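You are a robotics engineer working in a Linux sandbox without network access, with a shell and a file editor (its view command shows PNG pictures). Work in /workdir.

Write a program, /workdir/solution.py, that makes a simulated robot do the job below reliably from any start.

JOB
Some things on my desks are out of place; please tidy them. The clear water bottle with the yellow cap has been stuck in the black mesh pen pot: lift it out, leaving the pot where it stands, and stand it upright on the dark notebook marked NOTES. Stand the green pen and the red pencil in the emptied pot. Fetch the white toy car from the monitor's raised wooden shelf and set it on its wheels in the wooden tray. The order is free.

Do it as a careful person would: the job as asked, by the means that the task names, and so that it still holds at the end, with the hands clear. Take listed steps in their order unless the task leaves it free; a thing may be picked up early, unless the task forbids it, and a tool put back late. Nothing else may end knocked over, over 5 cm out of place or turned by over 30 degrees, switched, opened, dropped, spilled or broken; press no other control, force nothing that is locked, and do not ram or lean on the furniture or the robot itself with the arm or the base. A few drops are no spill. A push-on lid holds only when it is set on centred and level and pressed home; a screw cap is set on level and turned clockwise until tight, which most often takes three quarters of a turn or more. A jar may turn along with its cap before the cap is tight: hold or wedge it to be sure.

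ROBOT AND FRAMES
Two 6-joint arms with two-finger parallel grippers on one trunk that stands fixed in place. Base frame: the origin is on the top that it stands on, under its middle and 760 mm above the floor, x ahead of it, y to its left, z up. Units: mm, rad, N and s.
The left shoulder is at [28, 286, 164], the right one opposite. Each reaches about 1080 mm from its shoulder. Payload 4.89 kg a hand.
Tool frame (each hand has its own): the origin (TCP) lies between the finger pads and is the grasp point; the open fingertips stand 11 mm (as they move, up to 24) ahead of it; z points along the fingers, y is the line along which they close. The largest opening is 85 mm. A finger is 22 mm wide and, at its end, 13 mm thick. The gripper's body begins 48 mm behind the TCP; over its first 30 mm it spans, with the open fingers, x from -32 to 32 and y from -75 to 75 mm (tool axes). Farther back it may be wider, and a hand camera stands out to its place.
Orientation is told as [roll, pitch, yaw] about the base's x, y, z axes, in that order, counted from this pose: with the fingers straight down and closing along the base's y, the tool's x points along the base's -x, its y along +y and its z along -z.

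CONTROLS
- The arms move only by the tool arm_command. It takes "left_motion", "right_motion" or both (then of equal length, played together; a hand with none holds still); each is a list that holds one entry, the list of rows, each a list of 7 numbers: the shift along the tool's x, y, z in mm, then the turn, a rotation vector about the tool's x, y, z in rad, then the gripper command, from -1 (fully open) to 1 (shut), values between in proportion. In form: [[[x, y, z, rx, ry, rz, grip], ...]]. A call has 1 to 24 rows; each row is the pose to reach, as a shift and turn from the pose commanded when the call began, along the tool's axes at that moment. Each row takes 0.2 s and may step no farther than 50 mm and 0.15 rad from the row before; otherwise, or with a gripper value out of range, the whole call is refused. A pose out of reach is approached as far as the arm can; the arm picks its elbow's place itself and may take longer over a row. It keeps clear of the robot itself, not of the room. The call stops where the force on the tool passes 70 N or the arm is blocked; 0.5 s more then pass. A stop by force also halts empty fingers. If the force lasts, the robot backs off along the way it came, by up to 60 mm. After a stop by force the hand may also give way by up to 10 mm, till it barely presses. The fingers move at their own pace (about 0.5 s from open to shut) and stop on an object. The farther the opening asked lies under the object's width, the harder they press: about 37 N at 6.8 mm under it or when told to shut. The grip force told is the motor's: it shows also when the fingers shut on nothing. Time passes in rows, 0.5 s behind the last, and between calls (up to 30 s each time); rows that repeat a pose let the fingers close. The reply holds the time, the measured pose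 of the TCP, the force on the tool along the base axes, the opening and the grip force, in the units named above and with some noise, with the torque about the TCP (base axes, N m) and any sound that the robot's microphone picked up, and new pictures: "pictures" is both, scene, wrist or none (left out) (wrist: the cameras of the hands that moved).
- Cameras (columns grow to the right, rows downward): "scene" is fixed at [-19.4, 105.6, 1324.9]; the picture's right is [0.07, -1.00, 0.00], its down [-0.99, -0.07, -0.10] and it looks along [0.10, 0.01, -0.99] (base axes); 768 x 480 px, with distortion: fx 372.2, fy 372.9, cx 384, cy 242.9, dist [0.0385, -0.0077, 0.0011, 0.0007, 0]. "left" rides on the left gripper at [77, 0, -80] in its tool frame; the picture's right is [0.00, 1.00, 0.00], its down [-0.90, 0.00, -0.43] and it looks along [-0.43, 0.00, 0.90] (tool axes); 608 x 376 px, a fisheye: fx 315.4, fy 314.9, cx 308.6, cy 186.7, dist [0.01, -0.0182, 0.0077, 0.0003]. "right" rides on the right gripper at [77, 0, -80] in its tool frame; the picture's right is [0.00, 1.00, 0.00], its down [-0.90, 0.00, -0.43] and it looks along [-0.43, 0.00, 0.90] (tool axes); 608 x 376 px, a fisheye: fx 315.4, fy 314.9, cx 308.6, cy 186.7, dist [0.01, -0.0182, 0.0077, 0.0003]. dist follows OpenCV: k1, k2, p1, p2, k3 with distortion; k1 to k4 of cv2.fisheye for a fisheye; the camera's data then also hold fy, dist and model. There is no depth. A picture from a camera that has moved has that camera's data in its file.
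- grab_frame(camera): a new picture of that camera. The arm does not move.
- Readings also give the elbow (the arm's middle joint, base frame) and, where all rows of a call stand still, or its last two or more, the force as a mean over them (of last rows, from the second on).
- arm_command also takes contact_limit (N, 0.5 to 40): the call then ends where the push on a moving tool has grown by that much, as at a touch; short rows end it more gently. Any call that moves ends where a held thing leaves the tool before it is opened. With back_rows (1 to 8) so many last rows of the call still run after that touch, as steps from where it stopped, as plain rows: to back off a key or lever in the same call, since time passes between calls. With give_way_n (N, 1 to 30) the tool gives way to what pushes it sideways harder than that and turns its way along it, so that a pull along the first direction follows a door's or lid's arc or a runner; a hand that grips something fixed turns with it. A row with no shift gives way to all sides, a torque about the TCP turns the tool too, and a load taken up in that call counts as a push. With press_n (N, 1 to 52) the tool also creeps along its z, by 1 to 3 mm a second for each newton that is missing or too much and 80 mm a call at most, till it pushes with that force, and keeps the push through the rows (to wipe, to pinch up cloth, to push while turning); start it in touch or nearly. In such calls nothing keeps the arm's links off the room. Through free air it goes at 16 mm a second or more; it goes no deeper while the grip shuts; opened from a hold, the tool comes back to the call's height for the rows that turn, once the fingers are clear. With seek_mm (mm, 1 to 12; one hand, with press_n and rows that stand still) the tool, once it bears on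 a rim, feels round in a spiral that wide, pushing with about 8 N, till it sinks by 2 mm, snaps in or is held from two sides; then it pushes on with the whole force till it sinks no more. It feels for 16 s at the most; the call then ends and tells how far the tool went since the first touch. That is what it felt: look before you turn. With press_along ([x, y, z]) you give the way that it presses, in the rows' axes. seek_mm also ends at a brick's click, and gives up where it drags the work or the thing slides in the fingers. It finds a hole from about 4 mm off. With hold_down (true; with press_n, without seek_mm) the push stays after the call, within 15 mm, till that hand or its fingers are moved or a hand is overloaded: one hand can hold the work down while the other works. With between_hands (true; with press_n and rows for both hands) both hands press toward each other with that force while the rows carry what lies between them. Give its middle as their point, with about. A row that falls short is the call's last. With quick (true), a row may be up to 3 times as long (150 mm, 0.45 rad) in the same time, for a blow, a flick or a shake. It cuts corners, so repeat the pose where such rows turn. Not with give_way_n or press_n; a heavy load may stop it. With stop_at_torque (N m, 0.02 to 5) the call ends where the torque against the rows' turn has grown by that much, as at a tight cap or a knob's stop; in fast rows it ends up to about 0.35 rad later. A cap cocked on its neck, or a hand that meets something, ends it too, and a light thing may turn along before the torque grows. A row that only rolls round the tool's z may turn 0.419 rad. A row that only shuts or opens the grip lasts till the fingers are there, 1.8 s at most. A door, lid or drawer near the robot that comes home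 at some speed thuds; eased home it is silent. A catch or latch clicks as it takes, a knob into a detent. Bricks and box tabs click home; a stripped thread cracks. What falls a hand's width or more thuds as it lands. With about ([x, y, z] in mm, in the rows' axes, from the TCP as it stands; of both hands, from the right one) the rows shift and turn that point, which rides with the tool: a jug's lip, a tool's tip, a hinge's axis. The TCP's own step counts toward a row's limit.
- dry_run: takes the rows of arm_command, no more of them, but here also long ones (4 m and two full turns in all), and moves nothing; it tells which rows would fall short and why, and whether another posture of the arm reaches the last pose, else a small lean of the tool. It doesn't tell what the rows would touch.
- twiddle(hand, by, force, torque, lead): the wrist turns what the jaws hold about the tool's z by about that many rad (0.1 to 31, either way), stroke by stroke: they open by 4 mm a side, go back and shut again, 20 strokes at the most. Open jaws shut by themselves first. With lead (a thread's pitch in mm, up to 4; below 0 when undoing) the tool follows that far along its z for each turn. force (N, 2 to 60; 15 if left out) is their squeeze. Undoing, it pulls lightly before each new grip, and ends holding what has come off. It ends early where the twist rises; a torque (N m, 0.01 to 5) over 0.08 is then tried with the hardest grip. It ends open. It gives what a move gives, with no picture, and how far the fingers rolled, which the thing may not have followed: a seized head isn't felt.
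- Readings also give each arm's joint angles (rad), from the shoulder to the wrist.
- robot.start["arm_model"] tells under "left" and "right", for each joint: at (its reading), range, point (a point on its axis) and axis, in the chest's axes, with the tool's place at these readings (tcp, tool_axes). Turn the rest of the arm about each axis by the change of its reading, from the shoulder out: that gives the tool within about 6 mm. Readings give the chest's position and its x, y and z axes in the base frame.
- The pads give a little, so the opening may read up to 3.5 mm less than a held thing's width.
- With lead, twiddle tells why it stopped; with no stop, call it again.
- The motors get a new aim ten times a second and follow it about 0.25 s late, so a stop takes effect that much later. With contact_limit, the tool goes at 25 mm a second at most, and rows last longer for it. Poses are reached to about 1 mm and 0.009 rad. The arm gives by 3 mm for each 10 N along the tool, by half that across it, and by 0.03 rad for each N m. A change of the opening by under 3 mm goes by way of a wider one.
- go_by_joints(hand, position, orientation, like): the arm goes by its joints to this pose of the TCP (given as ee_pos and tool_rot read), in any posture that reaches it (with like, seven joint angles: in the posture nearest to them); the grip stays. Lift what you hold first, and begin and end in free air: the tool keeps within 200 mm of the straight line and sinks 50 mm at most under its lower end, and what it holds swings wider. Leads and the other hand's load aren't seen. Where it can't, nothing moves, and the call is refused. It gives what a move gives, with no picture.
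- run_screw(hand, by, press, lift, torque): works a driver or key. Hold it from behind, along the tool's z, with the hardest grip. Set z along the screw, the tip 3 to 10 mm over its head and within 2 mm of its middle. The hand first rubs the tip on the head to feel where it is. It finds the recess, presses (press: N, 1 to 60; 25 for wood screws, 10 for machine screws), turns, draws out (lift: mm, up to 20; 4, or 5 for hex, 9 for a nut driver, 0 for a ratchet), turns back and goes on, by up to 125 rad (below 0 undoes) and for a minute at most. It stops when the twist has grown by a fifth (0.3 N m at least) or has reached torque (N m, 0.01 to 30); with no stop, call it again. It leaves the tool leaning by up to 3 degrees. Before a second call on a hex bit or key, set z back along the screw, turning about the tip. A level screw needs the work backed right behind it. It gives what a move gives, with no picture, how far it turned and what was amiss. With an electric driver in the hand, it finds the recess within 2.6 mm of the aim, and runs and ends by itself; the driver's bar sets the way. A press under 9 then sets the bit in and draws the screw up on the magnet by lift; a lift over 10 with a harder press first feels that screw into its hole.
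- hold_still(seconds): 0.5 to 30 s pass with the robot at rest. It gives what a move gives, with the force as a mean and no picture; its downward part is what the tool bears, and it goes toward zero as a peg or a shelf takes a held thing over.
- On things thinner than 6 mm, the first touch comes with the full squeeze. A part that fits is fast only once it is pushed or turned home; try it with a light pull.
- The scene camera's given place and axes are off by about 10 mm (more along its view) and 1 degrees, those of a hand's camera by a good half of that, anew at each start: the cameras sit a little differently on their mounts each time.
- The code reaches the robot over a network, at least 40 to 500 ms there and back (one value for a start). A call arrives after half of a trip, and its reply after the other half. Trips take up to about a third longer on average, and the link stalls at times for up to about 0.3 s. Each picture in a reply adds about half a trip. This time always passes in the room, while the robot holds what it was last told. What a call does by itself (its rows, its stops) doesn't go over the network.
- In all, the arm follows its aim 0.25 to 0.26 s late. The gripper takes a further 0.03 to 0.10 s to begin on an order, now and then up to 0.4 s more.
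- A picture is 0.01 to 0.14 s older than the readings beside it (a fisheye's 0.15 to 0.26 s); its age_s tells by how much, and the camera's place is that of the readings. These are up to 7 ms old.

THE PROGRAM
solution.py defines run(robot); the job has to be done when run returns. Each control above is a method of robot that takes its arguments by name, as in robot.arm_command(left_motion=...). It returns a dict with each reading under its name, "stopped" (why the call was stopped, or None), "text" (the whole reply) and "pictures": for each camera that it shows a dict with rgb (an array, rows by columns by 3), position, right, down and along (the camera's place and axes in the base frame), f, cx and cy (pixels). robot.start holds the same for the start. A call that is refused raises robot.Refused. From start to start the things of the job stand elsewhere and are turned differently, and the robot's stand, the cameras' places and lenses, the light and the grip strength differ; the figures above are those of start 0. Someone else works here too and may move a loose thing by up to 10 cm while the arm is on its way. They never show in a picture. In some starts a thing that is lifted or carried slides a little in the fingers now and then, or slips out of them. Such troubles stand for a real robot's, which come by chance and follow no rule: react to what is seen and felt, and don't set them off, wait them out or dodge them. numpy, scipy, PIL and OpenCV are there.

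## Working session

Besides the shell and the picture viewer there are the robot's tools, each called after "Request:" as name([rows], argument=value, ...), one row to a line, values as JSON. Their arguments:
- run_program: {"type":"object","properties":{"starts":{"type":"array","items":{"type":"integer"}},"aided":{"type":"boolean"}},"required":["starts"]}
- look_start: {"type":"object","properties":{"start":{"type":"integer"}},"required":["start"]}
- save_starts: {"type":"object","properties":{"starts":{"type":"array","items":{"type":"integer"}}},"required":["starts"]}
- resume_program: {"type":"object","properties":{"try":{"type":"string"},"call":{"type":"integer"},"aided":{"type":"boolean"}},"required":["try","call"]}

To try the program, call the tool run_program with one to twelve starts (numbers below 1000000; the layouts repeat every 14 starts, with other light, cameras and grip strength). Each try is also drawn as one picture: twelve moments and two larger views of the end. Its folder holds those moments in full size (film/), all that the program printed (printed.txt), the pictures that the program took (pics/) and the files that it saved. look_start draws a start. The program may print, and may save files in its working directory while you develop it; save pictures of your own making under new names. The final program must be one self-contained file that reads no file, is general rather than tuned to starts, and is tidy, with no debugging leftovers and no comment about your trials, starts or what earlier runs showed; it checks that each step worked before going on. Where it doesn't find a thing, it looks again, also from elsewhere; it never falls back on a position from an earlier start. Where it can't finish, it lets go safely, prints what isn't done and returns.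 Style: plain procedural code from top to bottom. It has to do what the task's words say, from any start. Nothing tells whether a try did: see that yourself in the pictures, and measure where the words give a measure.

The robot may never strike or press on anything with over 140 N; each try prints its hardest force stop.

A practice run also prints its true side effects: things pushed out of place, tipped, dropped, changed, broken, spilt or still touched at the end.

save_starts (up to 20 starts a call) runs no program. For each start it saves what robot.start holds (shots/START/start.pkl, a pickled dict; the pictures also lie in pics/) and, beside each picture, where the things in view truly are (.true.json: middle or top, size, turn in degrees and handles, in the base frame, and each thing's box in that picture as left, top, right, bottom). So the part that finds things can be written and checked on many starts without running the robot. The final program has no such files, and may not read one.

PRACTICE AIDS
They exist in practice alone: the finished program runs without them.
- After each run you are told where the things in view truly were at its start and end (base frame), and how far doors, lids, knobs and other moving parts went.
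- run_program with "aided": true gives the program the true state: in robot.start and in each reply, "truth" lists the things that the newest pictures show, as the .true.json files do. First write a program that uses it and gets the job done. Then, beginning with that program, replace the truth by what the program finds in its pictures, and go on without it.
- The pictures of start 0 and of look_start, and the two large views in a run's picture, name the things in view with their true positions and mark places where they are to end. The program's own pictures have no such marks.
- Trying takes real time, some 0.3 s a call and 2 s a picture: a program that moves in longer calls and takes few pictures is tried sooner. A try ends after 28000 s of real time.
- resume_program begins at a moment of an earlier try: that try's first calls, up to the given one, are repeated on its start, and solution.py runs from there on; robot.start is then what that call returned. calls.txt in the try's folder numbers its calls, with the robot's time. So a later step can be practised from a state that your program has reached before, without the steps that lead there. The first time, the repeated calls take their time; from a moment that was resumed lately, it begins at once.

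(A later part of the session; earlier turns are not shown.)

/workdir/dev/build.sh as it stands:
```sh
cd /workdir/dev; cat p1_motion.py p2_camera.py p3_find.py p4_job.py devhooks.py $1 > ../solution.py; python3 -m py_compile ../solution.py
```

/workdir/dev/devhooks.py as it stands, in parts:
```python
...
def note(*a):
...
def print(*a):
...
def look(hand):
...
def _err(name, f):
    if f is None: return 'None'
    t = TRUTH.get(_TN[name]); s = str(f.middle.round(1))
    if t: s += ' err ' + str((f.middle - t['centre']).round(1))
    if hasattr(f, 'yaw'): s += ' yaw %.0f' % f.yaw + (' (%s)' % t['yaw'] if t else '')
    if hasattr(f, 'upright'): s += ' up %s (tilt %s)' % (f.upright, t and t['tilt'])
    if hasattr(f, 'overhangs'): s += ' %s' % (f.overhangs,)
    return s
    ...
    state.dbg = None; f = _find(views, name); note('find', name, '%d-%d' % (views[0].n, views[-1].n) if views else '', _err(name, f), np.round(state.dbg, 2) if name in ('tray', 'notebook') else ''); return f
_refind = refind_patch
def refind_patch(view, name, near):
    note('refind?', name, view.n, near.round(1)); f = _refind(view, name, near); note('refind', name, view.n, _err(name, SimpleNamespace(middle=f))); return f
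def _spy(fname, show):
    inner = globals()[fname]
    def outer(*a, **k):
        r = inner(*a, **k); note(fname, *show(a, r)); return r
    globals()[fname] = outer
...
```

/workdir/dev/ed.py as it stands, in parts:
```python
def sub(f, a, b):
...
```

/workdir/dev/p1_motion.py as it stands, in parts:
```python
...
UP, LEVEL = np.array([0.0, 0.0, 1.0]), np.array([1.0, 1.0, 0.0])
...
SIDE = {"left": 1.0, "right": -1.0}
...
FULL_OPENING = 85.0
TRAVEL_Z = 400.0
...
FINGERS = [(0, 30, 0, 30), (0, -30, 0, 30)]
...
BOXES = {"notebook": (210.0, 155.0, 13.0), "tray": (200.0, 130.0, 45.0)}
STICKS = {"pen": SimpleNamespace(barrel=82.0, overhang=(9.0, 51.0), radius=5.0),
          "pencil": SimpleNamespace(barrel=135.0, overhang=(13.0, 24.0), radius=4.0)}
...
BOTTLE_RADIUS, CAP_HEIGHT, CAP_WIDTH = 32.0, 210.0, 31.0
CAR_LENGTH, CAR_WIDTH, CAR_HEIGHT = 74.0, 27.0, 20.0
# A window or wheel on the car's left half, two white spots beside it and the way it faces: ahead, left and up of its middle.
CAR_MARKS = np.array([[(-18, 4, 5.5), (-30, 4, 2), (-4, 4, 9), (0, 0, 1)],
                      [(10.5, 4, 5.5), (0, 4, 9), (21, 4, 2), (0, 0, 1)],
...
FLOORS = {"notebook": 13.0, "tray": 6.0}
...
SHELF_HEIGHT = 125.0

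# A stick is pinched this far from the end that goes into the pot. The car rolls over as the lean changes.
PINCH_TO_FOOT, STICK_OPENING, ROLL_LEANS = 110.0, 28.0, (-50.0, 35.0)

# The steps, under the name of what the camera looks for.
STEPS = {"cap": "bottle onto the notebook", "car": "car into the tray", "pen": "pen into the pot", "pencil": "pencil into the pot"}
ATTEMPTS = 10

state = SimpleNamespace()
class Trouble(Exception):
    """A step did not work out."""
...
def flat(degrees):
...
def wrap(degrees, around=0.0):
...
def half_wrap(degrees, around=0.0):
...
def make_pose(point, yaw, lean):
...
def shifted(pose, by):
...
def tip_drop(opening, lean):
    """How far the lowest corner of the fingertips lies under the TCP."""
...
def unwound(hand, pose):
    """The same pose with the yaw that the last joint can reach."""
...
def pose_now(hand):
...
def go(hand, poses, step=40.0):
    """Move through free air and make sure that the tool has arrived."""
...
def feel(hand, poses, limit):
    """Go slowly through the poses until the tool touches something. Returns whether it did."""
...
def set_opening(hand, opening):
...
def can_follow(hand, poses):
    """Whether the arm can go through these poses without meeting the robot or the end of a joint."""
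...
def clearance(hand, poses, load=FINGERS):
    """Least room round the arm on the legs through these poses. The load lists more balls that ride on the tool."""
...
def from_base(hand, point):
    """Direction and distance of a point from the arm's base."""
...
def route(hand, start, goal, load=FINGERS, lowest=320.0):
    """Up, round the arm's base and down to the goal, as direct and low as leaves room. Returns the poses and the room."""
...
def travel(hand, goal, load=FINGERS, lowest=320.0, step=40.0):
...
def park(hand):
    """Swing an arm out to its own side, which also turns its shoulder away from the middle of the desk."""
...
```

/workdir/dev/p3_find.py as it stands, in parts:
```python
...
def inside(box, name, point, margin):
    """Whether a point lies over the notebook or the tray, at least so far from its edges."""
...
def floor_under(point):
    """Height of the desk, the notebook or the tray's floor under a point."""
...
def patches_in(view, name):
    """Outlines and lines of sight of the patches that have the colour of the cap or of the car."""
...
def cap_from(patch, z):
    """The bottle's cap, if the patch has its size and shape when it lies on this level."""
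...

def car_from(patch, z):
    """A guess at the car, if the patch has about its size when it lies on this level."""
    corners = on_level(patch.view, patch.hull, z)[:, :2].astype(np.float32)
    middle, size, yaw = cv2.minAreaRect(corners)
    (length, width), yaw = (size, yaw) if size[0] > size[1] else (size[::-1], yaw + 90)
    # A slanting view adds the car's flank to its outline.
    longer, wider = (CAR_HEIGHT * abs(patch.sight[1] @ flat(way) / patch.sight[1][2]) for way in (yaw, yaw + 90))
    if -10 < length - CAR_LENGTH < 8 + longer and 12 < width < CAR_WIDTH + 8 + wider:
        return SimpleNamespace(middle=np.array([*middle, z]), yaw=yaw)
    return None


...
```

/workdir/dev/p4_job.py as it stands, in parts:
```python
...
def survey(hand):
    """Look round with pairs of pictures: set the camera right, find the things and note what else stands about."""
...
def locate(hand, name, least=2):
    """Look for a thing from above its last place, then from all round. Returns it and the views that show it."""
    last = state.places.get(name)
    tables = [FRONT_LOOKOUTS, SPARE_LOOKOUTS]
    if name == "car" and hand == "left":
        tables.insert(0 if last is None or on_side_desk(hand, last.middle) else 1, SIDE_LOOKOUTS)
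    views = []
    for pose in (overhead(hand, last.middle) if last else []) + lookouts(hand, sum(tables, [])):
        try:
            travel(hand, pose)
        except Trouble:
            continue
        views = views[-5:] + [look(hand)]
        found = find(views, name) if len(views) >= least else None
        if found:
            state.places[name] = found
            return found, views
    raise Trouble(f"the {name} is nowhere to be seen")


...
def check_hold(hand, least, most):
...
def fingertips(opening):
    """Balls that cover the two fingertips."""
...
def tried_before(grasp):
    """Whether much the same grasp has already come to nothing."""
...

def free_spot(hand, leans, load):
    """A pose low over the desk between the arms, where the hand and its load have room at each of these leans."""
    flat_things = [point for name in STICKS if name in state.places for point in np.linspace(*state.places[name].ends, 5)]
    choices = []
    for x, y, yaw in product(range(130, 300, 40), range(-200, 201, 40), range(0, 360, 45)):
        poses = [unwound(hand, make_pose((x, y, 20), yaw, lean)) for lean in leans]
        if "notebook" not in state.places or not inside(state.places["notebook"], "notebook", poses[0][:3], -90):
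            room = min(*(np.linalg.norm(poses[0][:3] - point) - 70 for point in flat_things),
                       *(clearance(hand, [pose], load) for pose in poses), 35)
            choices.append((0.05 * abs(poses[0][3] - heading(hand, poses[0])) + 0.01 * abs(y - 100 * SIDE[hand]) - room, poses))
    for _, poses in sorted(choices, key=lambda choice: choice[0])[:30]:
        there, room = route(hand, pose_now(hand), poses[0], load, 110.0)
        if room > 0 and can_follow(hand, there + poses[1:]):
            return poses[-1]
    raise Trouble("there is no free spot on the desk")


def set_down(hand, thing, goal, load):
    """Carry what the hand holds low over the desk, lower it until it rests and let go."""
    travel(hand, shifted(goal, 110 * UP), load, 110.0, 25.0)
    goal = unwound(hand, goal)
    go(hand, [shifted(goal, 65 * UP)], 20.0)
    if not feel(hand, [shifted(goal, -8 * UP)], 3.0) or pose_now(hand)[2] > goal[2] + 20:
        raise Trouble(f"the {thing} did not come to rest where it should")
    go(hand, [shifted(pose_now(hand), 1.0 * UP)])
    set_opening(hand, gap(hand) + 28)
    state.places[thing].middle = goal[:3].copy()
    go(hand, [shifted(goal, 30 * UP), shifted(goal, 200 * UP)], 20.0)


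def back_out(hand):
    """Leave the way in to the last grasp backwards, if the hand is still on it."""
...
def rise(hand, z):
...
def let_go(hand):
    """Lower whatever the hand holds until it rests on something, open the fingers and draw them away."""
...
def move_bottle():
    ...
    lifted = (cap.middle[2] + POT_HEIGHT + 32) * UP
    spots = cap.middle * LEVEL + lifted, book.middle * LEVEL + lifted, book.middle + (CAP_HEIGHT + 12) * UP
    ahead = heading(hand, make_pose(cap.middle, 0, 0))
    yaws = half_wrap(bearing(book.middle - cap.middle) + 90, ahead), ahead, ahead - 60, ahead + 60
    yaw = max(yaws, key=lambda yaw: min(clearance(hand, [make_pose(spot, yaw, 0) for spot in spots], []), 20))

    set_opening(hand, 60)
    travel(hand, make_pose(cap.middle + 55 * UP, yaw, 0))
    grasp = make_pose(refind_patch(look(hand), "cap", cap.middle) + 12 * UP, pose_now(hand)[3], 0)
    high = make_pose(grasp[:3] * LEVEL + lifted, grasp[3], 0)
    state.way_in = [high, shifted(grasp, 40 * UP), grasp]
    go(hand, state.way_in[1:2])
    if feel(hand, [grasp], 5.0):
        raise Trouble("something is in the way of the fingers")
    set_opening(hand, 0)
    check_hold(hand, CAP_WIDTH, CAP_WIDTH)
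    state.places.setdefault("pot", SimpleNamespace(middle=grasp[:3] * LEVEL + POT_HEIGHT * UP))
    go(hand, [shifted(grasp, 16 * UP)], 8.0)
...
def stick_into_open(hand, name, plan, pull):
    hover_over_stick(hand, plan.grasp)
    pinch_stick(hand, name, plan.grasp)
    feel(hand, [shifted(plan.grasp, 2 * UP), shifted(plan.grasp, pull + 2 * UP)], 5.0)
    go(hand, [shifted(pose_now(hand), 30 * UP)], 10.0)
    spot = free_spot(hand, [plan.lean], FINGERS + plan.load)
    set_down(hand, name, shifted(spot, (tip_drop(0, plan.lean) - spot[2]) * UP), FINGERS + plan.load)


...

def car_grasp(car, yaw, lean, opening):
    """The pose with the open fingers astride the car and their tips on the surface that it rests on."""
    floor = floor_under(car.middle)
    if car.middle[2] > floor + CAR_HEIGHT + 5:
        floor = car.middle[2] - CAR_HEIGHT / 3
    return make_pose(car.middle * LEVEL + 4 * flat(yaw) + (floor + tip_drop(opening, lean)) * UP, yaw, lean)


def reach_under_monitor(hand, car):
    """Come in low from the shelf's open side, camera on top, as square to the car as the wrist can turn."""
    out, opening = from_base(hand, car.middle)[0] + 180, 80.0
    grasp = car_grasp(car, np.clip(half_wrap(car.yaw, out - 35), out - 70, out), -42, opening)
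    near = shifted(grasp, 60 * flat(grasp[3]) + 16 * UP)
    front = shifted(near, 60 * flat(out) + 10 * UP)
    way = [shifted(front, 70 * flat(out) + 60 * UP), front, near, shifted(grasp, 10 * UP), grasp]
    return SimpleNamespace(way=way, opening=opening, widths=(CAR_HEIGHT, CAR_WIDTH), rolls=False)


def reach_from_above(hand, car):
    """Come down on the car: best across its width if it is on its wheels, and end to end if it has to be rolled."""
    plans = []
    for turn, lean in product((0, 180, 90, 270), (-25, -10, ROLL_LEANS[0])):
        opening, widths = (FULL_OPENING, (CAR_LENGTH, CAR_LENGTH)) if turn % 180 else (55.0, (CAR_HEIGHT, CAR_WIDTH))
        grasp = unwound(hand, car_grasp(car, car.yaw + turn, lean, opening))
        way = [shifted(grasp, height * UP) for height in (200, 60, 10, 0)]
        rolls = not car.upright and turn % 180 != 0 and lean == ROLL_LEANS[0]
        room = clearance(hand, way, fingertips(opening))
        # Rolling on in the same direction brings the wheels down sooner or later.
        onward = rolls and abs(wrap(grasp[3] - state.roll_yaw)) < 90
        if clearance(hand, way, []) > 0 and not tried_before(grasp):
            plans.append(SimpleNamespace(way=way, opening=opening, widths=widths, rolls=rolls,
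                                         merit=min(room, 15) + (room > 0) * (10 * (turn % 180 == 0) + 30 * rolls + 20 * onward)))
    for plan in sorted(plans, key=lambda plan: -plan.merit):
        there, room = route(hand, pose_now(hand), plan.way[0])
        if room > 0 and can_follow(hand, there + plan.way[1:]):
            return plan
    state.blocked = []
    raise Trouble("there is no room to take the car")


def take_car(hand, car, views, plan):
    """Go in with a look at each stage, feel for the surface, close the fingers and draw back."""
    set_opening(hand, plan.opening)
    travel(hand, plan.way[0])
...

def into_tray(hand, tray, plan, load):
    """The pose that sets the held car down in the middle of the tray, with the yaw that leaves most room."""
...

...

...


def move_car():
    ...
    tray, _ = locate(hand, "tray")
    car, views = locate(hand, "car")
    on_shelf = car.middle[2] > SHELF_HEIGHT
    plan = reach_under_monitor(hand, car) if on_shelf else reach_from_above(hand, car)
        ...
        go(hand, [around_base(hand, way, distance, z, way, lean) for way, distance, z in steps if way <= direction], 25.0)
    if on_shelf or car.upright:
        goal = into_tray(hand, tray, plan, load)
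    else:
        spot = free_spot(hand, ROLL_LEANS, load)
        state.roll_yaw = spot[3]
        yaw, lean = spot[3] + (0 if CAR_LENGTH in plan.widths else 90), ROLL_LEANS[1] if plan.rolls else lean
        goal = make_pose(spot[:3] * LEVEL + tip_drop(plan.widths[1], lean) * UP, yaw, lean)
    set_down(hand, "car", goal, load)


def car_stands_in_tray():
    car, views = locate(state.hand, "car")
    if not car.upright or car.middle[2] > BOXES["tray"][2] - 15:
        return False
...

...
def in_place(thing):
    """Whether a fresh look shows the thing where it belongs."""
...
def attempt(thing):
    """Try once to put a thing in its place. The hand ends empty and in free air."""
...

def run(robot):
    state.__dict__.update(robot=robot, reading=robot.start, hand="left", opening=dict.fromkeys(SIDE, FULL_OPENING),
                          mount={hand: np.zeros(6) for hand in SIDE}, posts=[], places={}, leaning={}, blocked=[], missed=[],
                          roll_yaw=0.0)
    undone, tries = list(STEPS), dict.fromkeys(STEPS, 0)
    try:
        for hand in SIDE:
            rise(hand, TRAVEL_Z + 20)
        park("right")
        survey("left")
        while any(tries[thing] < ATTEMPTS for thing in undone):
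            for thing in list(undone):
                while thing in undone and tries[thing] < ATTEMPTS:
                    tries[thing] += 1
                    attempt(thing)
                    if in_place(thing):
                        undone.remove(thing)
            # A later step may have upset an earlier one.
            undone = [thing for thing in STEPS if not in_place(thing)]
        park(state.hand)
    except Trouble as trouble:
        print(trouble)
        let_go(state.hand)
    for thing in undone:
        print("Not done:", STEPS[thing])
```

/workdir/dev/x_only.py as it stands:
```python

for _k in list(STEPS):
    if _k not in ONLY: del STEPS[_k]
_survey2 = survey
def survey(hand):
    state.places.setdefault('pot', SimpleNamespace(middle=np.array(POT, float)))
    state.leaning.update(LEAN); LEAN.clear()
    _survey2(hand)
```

```bash
cd /workdir/dev; cp t.py t_close.py; cat > t2.py <<'EOF'
from ed import sub
sub('p1_motion.py','''[[(-18, 4, 5.5), (-30, 4, 2), (-4, 4, 9), (0, 0, 1)],''','''[[(-22, 4, 4), (-30, 4, 2), (-4, 4, 9), (0, 0, 1)],
                      [(-14, 4, 8), (-30, 4, 2), (-7, 4, 9), (0, 0, 1)],''')
sub('p1_motion.py','CAR_LENGTH, CAR_WIDTH, CAR_HEIGHT = 74.0, 27.0, 20.0','CAR_LENGTH, CAR_WIDTH, CAR_HEIGHT, CAR_MIDDLE = 74.0, 27.0, 20.0, 12.0')
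sub('p1_motion.py','ATTEMPTS = 10','# A step is given up after so many attempts in a round; a search that finds nothing counts as four.\nROUNDS, ATTEMPTS = 3, 12')
sub('p4_job.py','''    raise Trouble(f"the {name} is nowhere to be seen")''','''    state.attempts_left -= 4
    raise Trouble(f"the {name} is nowhere to be seen")''')
s=open('p4_job.py').read()
i=s.index('def free_spot('); j=s.index('def set_down(')
s=s[:i]+'''def free_spot(hand, turns, load):
    """A pose low over the open desk at the first of some (extra yaw, lean) pairs, with room for the hand at all of them."""
    sticks = [point for name in STICKS if name in state.places for point in np.linspace(*state.places[name].ends, 5)]
    choices = []
    for x, y, yaw in product(range(130, 300, 40), range(-200, 201, 40), range(0, 360, 45)):
        poses = [unwound(hand, make_pose((x, y, 20), yaw + extra, lean)) for extra, lean in turns]
        if "notebook" not in state.places or not inside(state.places["notebook"], "notebook", poses[0][:3], -90):
            room = min(*(np.linalg.norm(poses[0][:3] - point) - 70 for point in sticks),
                       *(clearance(hand, [pose], load) for pose in poses), 35)
            effort = 0.05 * abs(poses[0][3] - pose_now(hand)[3]) + 0.03 * np.linalg.norm((poses[0] - pose_now(hand))[:2])
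            choices.append((effort - room, poses))
    for _, poses in sorted(choices, key=lambda choice: choice[0])[:30]:
        there, room = route(hand, pose_now(hand), poses[0], load, 110.0)
        if room > 0 and can_follow(hand, there + poses[1:]):
            return poses[0]
    raise Trouble("there is no free spot on the desk")


'''+s[j:]
i=s.index('def car_grasp('); j=s.index('def into_tray(')
s=s[:i]+'''def car_grasp(car, yaw, lean, opening):
    """The pose with the open fingers astride the car and their tips on the surface that it rests on."""
    floor = floor_under(car.middle)
    if car.middle[2] > floor + CAR_MIDDLE + 14:
        floor = car.middle[2] - CAR_MIDDLE
    return make_pose(car.middle * LEVEL + 4 * flat(yaw) + (floor + tip_drop(opening, lean)) * UP, yaw, lean)


def reach_under_monitor(hand, car):
    """Come in low from the shelf's open side, camera on top, as square to the car as the wrist can turn."""
    out, opening = from_base(hand, car.middle)[0] + 180, 80.0
    grasp = car_grasp(car, np.clip(half_wrap(car.yaw, out - 35), out - 70, out), CAR_LEAN, opening)
    near = shifted(grasp, 60 * flat(grasp[3]) + 16 * UP)
    front = shifted(near, 60 * flat(out) + 10 * UP)
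    way = [shifted(front, 70 * flat(out) + 60 * UP), front, near, shifted(grasp, 10 * UP), grasp]
    return SimpleNamespace(way=way, opening=opening, widths=(CAR_HEIGHT, CAR_WIDTH), rolls=False)


def off_roll(car, yaw):
    """How far a yaw is from that at which the hand, taking the car end to end, rolls it towards its wheels."""
    return half_wrap(yaw - car.yaw - 90) if car.roll == 180 else wrap(yaw - car.yaw + math.copysign(90, car.roll))


def reach_from_above(hand, car):
    """Come down on the car: best slanting and across its width, but end to end if it has to be rolled."""
    plans = []
    for turn, lean in product((0, 90, 180, 270), (ROLL_LEANS[0], CAR_LEAN, -25, -10)):
        opening, widths = (FULL_OPENING, (CAR_LENGTH, CAR_LENGTH)) if turn % 180 else (55.0, (CAR_HEIGHT, CAR_WIDTH))
        grasp = unwound(hand, car_grasp(car, car.yaw + turn, lean, opening))
        way = [shifted(grasp, height * UP) for height in (200, 60, 10, 0)]
        rolls = car.roll != 0 and lean == ROLL_LEANS[0] and abs(off_roll(car, grasp[3])) < 45
        room = clearance(hand, way, fingertips(opening))
        liking = 10 * (turn % 180 == 0) + 40 * rolls - 0.4 * abs(lean - CAR_LEAN)
        if clearance(hand, way, []) > 0 and not tried_before(grasp):
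            plans.append(SimpleNamespace(way=way, opening=opening, widths=widths, rolls=rolls,
                                         merit=min(room, 12) + liking - 60 * (room < 0)))
    for plan in sorted(plans, key=lambda plan: -plan.merit):
        there, room = route(hand, pose_now(hand), plan.way[0])
        if room > 0 and can_follow(hand, there + plan.way[1:]):
            return plan
    state.blocked = []
    raise Trouble("there is no room to take the car")


def take_car(hand, car, plan):
    """Go in with a look at each stage, feel for the surface, close the fingers and draw back."""
    on_shelf, views = car.middle[2] > SHELF_HEIGHT, []
    set_opening(hand, plan.opening)
    travel(hand, plan.way[0])
    state.way_in = plan.way
    for pose in plan.way[1:-2]:
        views.append(look(hand))
        go(hand, [pose], 25.0)
    views.append(look(hand))
    closer = fit_car(views, car)
    if not closer or not fit_car(views[-1:], closer):
        raise Trouble("the car is not where it was")
    state.way_in = [shifted(pose, (closer.middle - car.middle) * [1, 1, on_shelf]) for pose in plan.way]
    grasp = state.way_in[-1]
    if not feel(hand, [*state.way_in[-3:-1], shifted(grasp, -14 * UP)], 3.0) or pose_now(hand)[2] > grasp[2] + 9:
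        state.blocked.append(grasp)
        raise Trouble("the fingertips did not meet the surface beside the car")
    # The fingertips swing forward as they close.
    grasp = shifted(pose_now(hand), (tip_drop(plan.widths[1], grasp[4]) - tip_drop(plan.opening, grasp[4]) + 1.5) * UP)
    state.way_in[-1] = grasp
    go(hand, [grasp])
    set_opening(hand, 0)
    check_hold(hand, *plan.widths)
    go(hand, [shifted(grasp, 6 * UP)], 4.0)
    if on_shelf:
        back_out(hand)
    else:
        go(hand, [shifted(grasp, 80 * UP)], 20.0)
    check_hold(hand, *plan.widths)


'''+s[j:]
i=s.index('def run(robot)')
s=s[:i]+'''def run(robot):
    state.__dict__.update(robot=robot, reading=robot.start, hand="left", opening=dict.fromkeys(SIDE, FULL_OPENING),
                          mount={hand: np.zeros(6) for hand in SIDE}, posts=[], places={}, leaning={}, blocked=[])
    undone = list(STEPS)
    try:
        for hand in SIDE:
            rise(hand, TRAVEL_Z + 20)
        park("right")
        survey("left")
        for _ in range(ROUNDS):
            before = list(undone)
            for thing in before:
                state.attempts_left = ATTEMPTS
                while thing in undone and state.attempts_left > 0:
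                    state.attempts_left -= 1
                    attempt(thing)
                    if in_place(thing):
                        undone.remove(thing)
            # A later step may have upset an earlier one.
            undone = [thing for thing in STEPS if thing in undone or not in_place(thing)]
            if undone in ([], before):
                break
        park(state.hand)
    except Trouble as trouble:
        print(trouble)
        let_go(state.hand)
    for thing in undone:
        print("Not done:", STEPS[thing])
'''
open('p4_job.py','w').write(s)
sub('p4_job.py','free_spot(hand, [plan.lean], FINGERS','free_spot(hand, [(0, plan.lean)], FINGERS')
sub('p4_job.py','''    car, views = locate(hand, "car")
    on_shelf''','''    car, _ = locate(hand, "car")
    on_shelf''')
sub('p4_job.py','take_car(hand, car, views, plan)','take_car(hand, car, plan)')
sub('p4_job.py','''    if on_shelf or car.upright:
        goal = into_tray(hand, tray, plan, load)
    else:
        spot = free_spot(hand, ROLL_LEANS, load)
        state.roll_yaw = spot[3]
        yaw, lean = spot[3] + (0 if CAR_LENGTH in plan.widths else 90), ROLL_LEANS[1] if plan.rolls else lean
        goal = make_pose(spot[:3] * LEVEL + tip_drop(plan.widths[1], lean) * UP, yaw, lean)
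''','''    if car.roll == 0:
        goal = into_tray(hand, tray, plan, load)
    else:
        lean = ROLL_LEANS[1] if plan.rolls else lean
        goal = free_spot(hand, [(off_roll(car, plan.way[-1][3]), lean), (0, ROLL_LEANS[0])], load)
        goal[2] = tip_drop(plan.widths[1], lean)
''')
sub('p4_job.py','''    set_down(hand, name, shifted(spot, (tip_drop(0, plan.lean) - spot[2]) * UP), FINGERS + plan.load)''','''    spot[2] = tip_drop(0, plan.lean)
    set_down(hand, name, spot, FINGERS + plan.load)''')
sub('p4_job.py','if not car.upright or car.middle[2] > BOXES["tray"][2] - 15:','if car.roll != 0 or car.middle[2] > FLOORS["tray"] + CAR_MIDDLE + 14:')
sub('p4_job.py','''    grasp = make_pose(refind_patch(look(hand), "cap", cap.middle) + 12 * UP, pose_now(hand)[3], 0)
''','''    grasp = make_pose(refind_cap(look(hand), cap.middle) + 12 * UP, pose_now(hand)[3], 0)
''')
sub('p3_find.py','''def car_from(''','''def refind_cap(view, near):
    """The middle of the cap in one close view. Where two searches have led to the same place, that outweighs this view."""
    caps = filter(None, (cap_from(patch, near[2]) for patch in patches_in(view, "cap")))
    found = [cap.middle for cap in caps if np.linalg.norm(cap.middle - near) < 13]
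    if not found and np.linalg.norm(near - state.missed_cap) > 10:
        state.missed_cap = near.copy()
        raise Trouble("the cap is not where it was")
    return np.median(found or [near], axis=0)


def car_from(''')
sub('p4_job.py','leaning={}, blocked=[])','leaning={}, blocked=[],\n                          missed_cap=np.zeros(3))')
sub('p1_motion.py','''# A stick is pinched this far from the end that goes into the pot. The car rolls over as the lean changes.
PINCH_TO_FOOT, STICK_OPENING, ROLL_LEANS = 110.0, 28.0, (-50.0, 35.0)''','''# A stick is pinched this far from the end that goes into the pot.
PINCH_TO_FOOT, STICK_OPENING = 110.0, 28.0
# The car is carried at one lean, and rolled over by going from one to another.
CAR_LEAN, ROLL_LEANS = -42.0, (-50.0, 35.0)''')
s=open('devhooks.py').read()
i=s.index('_refind = refind_patch'); j=s.index('def _spy')
s=s[:i]+s[j:]+'''_spy('refind_cap', lambda a, r: (_err('cap', SimpleNamespace(middle=r)),))
_fit = fit_car
def fit_car(views, guess):
    r = _fit(views, guess)
    if _inspect.stack()[1].function == 'take_car': note('fit_car', len(views), _err('car', r), state.dbg)
    return r
'''
s=s.replace("""if hasattr(f, 'upright'): s += ' up %s (tilt %s)' % (f.upright, t and t['tilt'])""","""if hasattr(f, 'roll'): s += ' roll %s (tilt %s) %.2f' % (f.roll, t and t['tilt'], f.score)""")
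open('devhooks.py','w').write(s)
EOF
python3 t2.py; python3 t_close.py | sed 's/np.float64//g'
cat > x.py <<'EOF'
ONLY=['car']; POT=[400,0,96]; LEAN={}; ROUNDS=1
EOF
cat x_only.py >> x.py; cat >> x.py <<'EOF'
_locate = locate; _fake = [1]
def locate(hand, name, least=2):
    if name == 'car' and 'car' not in state.places:
        state.places['car'] = SimpleNamespace(middle=np.array([513., 63, 18]))
    f, v = _locate(hand, name, least)
    if name == 'car' and _fake:
        if TRUTH['toy coupe']['tilt'] > 150: _fake.clear()
        elif f.roll == 0: f.roll = 180
        else: f.roll = -f.roll
    return f, v
EOF
sh build.sh x.py
```

```text
022_start4 [32, 33, 34, 35] 167.0 0 ((0.0), [-1.0, -0.3, -0.4], -1, (0.88)) ((0.0), [0.1, -0.7, -4.1], 0, (0.8))
022_start42 [31, 32, 33, 34] 167.0 0 ((0.0), [-1.8, 0.5, -0.4], 1, (0.89)) ((0.0), [-1.3, -0.3, -2.2], 1, (0.81))
022_start44 [32, 33, 34, 35] 167.0 0 ((0.0), [-1.6, -0.5, 1.2], 0, (0.92)) ((0.0), [-1.4, -0.6, 0.8], -1, (0.82))
022_start45 [31, 32, 33, 34] 167.0 0 ((0.0), [-0.4, 1.6, 0.3], -1, (0.9)) ((0.0), [-0.2, 0.2, -0.7], -1, (0.81))
022_start49 [33, 34, 35] 167.0 0 ((0.0), [-0.0, 0.4, -0.0], 1, (0.9)) ((0.0), [2.0, 1.7, -6.7], 2, (0.79))
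022_start51 [32, 33, 34, 35] 167.0 0 ((0.0), [-1.8, 0.5, 0.4], 1, (0.91)) ((0.0), [-1.5, 0.0, -0.9], 2, (0.83))
022_start52 [31, 32, 33, 34] 167.0 0 ((0.0), [-0.8, -1.2, 1.0], 1, (0.9)) ((0.0), [-1.1, -1.1, 0.9], 4, (0.81))
022_start54 [53, 54, 55] 167.0 0 ((0.0), [-0.1, 0.3, 0.9], 1, (0.87)) ((0.0), [0.7, 1.0, -2.4], 2, (0.79))
022_start54 [64, 65, 66] 12.0 0 ((0.0), [-6.9, 2.8, -1.5], -1, (0.88)) ((0.0), [-0.8, 0.2, -1.7], -1, (0.83))
023_start42 [33, 34, 35] 167.0 0 ((0.0), [-1.6, 0.9, -0.7], 0, (0.91)) ((0.0), [-1.2, -0.2, -1.2], 0, (0.81))
023_start49 [35, 36, 37] 167.0 0 ((0.0), [-0.3, 0.3, 0.7], 1, (0.88)) ((0.0), [1.4, 1.6, -5.1], 2, (0.81))
023_start54 [34, 35, 36] 167.0 0 ((0.0), [-0.2, 0.8, 0.6], 2, (0.88)) ((0.0), [1.3, 1.9, -4.5], 4, (0.82))
025_start42 [25, 26] 18.0 0 ((0.0), [0.3, -0.4, -0.9], -1, (0.88)) ((0.0), [0.5, -0.4, 0.4], -2, (0.81))
026_start42 [25, 26] 18.0 0 ((0.0), [-0.2, -0.2, -3.8], -2, (0.88)) ((0.0), [-0.5, -0.2, -5.1], -2, (0.82))
026_start42 [33, 34] 15.0 180 ((180.0), [-2.5, -1.0, -0.7], 1, (0.85)) ((180.0), [-1.5, -1.0, 1.3], 1, (0.76))
026_start42 [47, 48] 9.0 180 ((180.0), [-1.0, 2.1, 3.1], 1, (0.88)) ((180.0), [-1.0, 1.3, 1.9], 1, (0.8))
026_start42 [61, 62] 12.0 0 ((0.0), [-1.7, 2.0, 0.8], 2, (0.88)) ((0.0), [-0.5, 1.0, -2.3], 2, (0.82))
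026_start42 [77, 78] 12.0 0 ((0.0), [-1.7, 2.1, 2.4], 2, (0.87)) ((0.0), [-1.1, 1.5, 0.4], 2, (0.81))
026_start42 [98, 99] 9.0 180 ((180.0), [-1.6, -0.8, 4.0], -1, (0.88)) ((180.0), [-1.7, -0.5, 2.0], -1, (0.78))
026_start42 [114, 115] 9.0 180 ((180.0), [-1.9, -1.5, 2.9], 0, (0.88)) ((180.0), [-1.9, -0.7, 3.4], 0, (0.77))
026_start42 [134, 135] 9.0 180 ((180.0), [0.0, 0.3, 6.9], -1, (0.75)) ((180.0), [-0.2, -1.6, 7.1], 0, (0.76))
026_start42 [151, 152] 9.0 180 ((180.0), [-1.4, 1.8, 3.1], -2, (0.79)) ((180.0), [-2.9, -1.7, 12.1], -2, (0.79))
026_start42 [169, 170] 9.0 180 ((180.0), [-1.9, -3.7, 8.9], -1, (0.87)) ((180.0), [-1.9, -2.2, 9.3], -1, (0.79))
027_start44 [25, 26] 18.0 0 ((0.0), [1.1, -1.1, 1.9], 2, (0.87)) ((0.0), [1.1, -0.9, 1.8], 2, (0.8))
027_start44 [36, 37] 12.0 0 ('None', (0.42)) ('None', (0.0))
027_start44 [46, 47] 12.0 0 ((0.0), [-0.7, 0.7, -1.8], 1, (0.87)) ((0.0), [-4.2, 6.3, -5.0], 1, (0.83))
```

```bash
cd /workdir/dev; ls; wc -l p*.py; cat build.sh; cat x.py; cat devhooks.py
```

```text
a.txt
aided1.py
b.txt
bak
base0.py
build.sh
cal.pkl
consts.py
crop.py
devhooks.py
ed.py
exp1.py
exp2.py
exp3.py
exp4.py
geo.py
m0.png
m1.png
m2.png
m3.png
m4.png
m5.png
mont.py
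off.py
p1_motion.py
p2_camera.py
p3_find.py
p4_job.py
pm.py
s0big.png
t.py
t2.py
t_box.py
t_cap.py
t_car.py
t_car2.py
t_car3.py
t_close.py
t_cloud.py
t_cov.py
t_lean.py
t_mon.py
t_pot.py
t_pot2.py
t_stick.py
v.png
vs.py
x.py
x_only.py
  304 p1_motion.py
  128 p2_camera.py
  319 p3_find.py
  577 p4_job.py
   12 pm.py
 1340 total
cd /workdir/dev; cat p1_motion.py p2_camera.py p3_find.py p4_job.py devhooks.py $1 > ../solution.py; python3 -m py_compile ../solution.py
ONLY=['car']; POT=[400,0,96]; LEAN={}; ROUNDS=1

for _k in list(STEPS):
    if _k not in ONLY: del STEPS[_k]
_survey2 = survey
def survey(hand):
    state.places.setdefault('pot', SimpleNamespace(middle=np.array(POT, float)))
    state.leaning.update(LEAN); LEAN.clear()
    _survey2(hand)
_locate = locate; _fake = [1]
def locate(hand, name, least=2):
    if name == 'car' and 'car' not in state.places:
        state.places['car'] = SimpleNamespace(middle=np.array([513., 63, 18]))
    f, v = _locate(hand, name, least)
    if name == 'car' and _fake:
        if TRUTH['toy coupe']['tilt'] > 150: _fake.clear()
        elif f.roll == 0: f.roll = 180
        else: f.roll = -f.roll
    return f, v


# ======== dev hooks
import pickle as _pickle, builtins as _b, inspect as _inspect, traceback as _tb
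_count = [0]; _calls = [0]; TRUTH = {}
_log = open('log.txt', 'w')
np.set_printoptions(suppress=True)
_TN = dict(cap='lid', notebook='notebook', pen='pen', pencil='pencil', pot='pen pot', car='toy coupe', tray='wooden tray')
def note(*a):
    _log.write('%d %.1f ' % (_calls[0], state.reading['time_s']) + ' '.join(map(str, a)) + '\n'); _log.flush()
def print(*a):
    _b.print('%.0f' % state.reading['time_s'], *a); note('!!', *a)
_call = call
def call(control, **kw):
    _calls[0] += 1
    r = _call(control, **kw)
    state.last = r
    for t in r.get('truth') or []:
        if 'centre' in t: TRUTH[t['name']] = t
    if r.get('stopped'): note('stop', r['stopped'][:70], r[state.hand+'_ee_pos'], r[state.hand+'_force'])
    if control == 'dry_run' and 'would fall short' in r['text']: note('dry', r['text'][:160])
    if any(w in r['text'] for w in ('thud', 'clatter')): note('SOUND thud')
    return r
_look = look
def look(hand):
    v = _look(hand); tag = _inspect.stack()[1].function
    d = dict(v.__dict__); d['rgb'] = cv2.imencode('.png', v.rgb)[1]; d['tag'] = tag; d['truth'] = state.last.get('truth'); d['mount'] = state.mount[hand]
    _count[0] += 1; v.n = _count[0]
    _pickle.dump(d, open('v%03d_%s.pkl' % (_count[0], tag), 'wb'))
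    if tag == 'move_car' and 'toy coupe' in TRUTH:
        t = TRUTH['toy coupe']; note('car in hand', (np.array(t['centre']) - v.tool[0]).round(1), t['tilt'], v.gap)
    return v
def _err(name, f):
    if f is None: return 'None'
    t = TRUTH.get(_TN[name]); s = str(f.middle.round(1))
    if t: s += ' err ' + str((f.middle - t['centre']).round(1))
    if hasattr(f, 'yaw'): s += ' yaw %.0f' % f.yaw + (' (%s)' % t['yaw'] if t else '')
    if hasattr(f, 'roll'): s += ' roll %s (tilt %s) %.2f' % (f.roll, t and t['tilt'], f.score)
    if hasattr(f, 'overhangs'): s += ' %s' % (f.overhangs,)
    return s
_find = find
def find(views, name):
    state.dbg = None; f = _find(views, name); note('find', name, '%d-%d' % (views[0].n, views[-1].n) if views else '', _err(name, f), np.round(state.dbg, 2) if name in ('tray', 'notebook') else ''); return f
def _spy(fname, show):
    inner = globals()[fname]
    def outer(*a, **k):
        r = inner(*a, **k); note(fname, *show(a, r)); return r
    globals()[fname] = outer
_spy('set_opening', lambda a, r: (a[1], r, pose_now(a[0]).round(1)))
_spy('barrel_end', lambda a, r: (a[0].n, r))
_spy('leaning_in_pot', lambda a, r: (a[1], r, state.dbg))
_spy('plan_into_pot', lambda a, r: (a[0], a[1]) + ((r.grasp.round(), r.yaw, r.overhang, round(r.cost)) if r else (None,)))
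_spy('plan_into_open', lambda a, r: (a[0], a[1]) + ((r.grasp.round(), round(r.room)) if r else (None,)))
_spy('reach_from_above', lambda a, r: (r.way[-1].round(), r.opening, r.rolls, round(r.merit)))
_spy('free_spot', lambda a, r: (r.round(),))
_spy('find_pot', lambda a, r: (len(a[0]), r and r.middle.round(1), round(state.dbg, 2)))
def _inhand(a, r):
    t = TRUTH.get(a[1]); o, A = tool_frame(a[0])
    return r[0].round(1), round(math.degrees(math.atan2(r[1][2], r[1][0]))), 'planned', a[2].foot.round(1), 'truth', (t['tilt'], t['foot_top_z'], 'est foot z', (o + A @ r[0]).round(1)) if t else ''
_spy('hanging_stick', _inhand)
_spy('calibrate', lambda a, r: (state.cal, state.mount[a[0][0].hand].round(3)))
def _dump(a, r):
    _pickle.dump(state.posts, open('posts_%s.pkl' % a[0], 'wb')); return (len(state.posts),)
_spy('survey', _dump)
_travel = travel
def travel(hand, goal, load=FINGERS, lowest=320.0, step=40.0):
    way, room = route(hand, pose_now(hand), goal, load, lowest)
    if room < 10: note('route', goal.round(), 'z', way[-2][2].round(), 'room', np.round(room))
    _travel(hand, goal, load, lowest, step)
_call2 = call
def call(control, **kw):
    r = _call2(control, **kw)
    if globals().get('VERBOSE') and control == 'arm_command' and state.opening[state.hand] < 30 and gap(state.hand) > 3 and state.reading[state.hand + '_finger_force'] > 3:
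        note('   held', gap(state.hand), state.reading[state.hand + '_finger_force'], pose_now(state.hand).round())
    return r
_spy('refind_cap', lambda a, r: (_err('cap', SimpleNamespace(middle=r)),))
_fit = fit_car
def fit_car(views, guess):
    r = _fit(views, guess)
    if _inspect.stack()[1].function == 'take_car': note('fit_car', len(views), _err('car', r), state.dbg)
    return r
```

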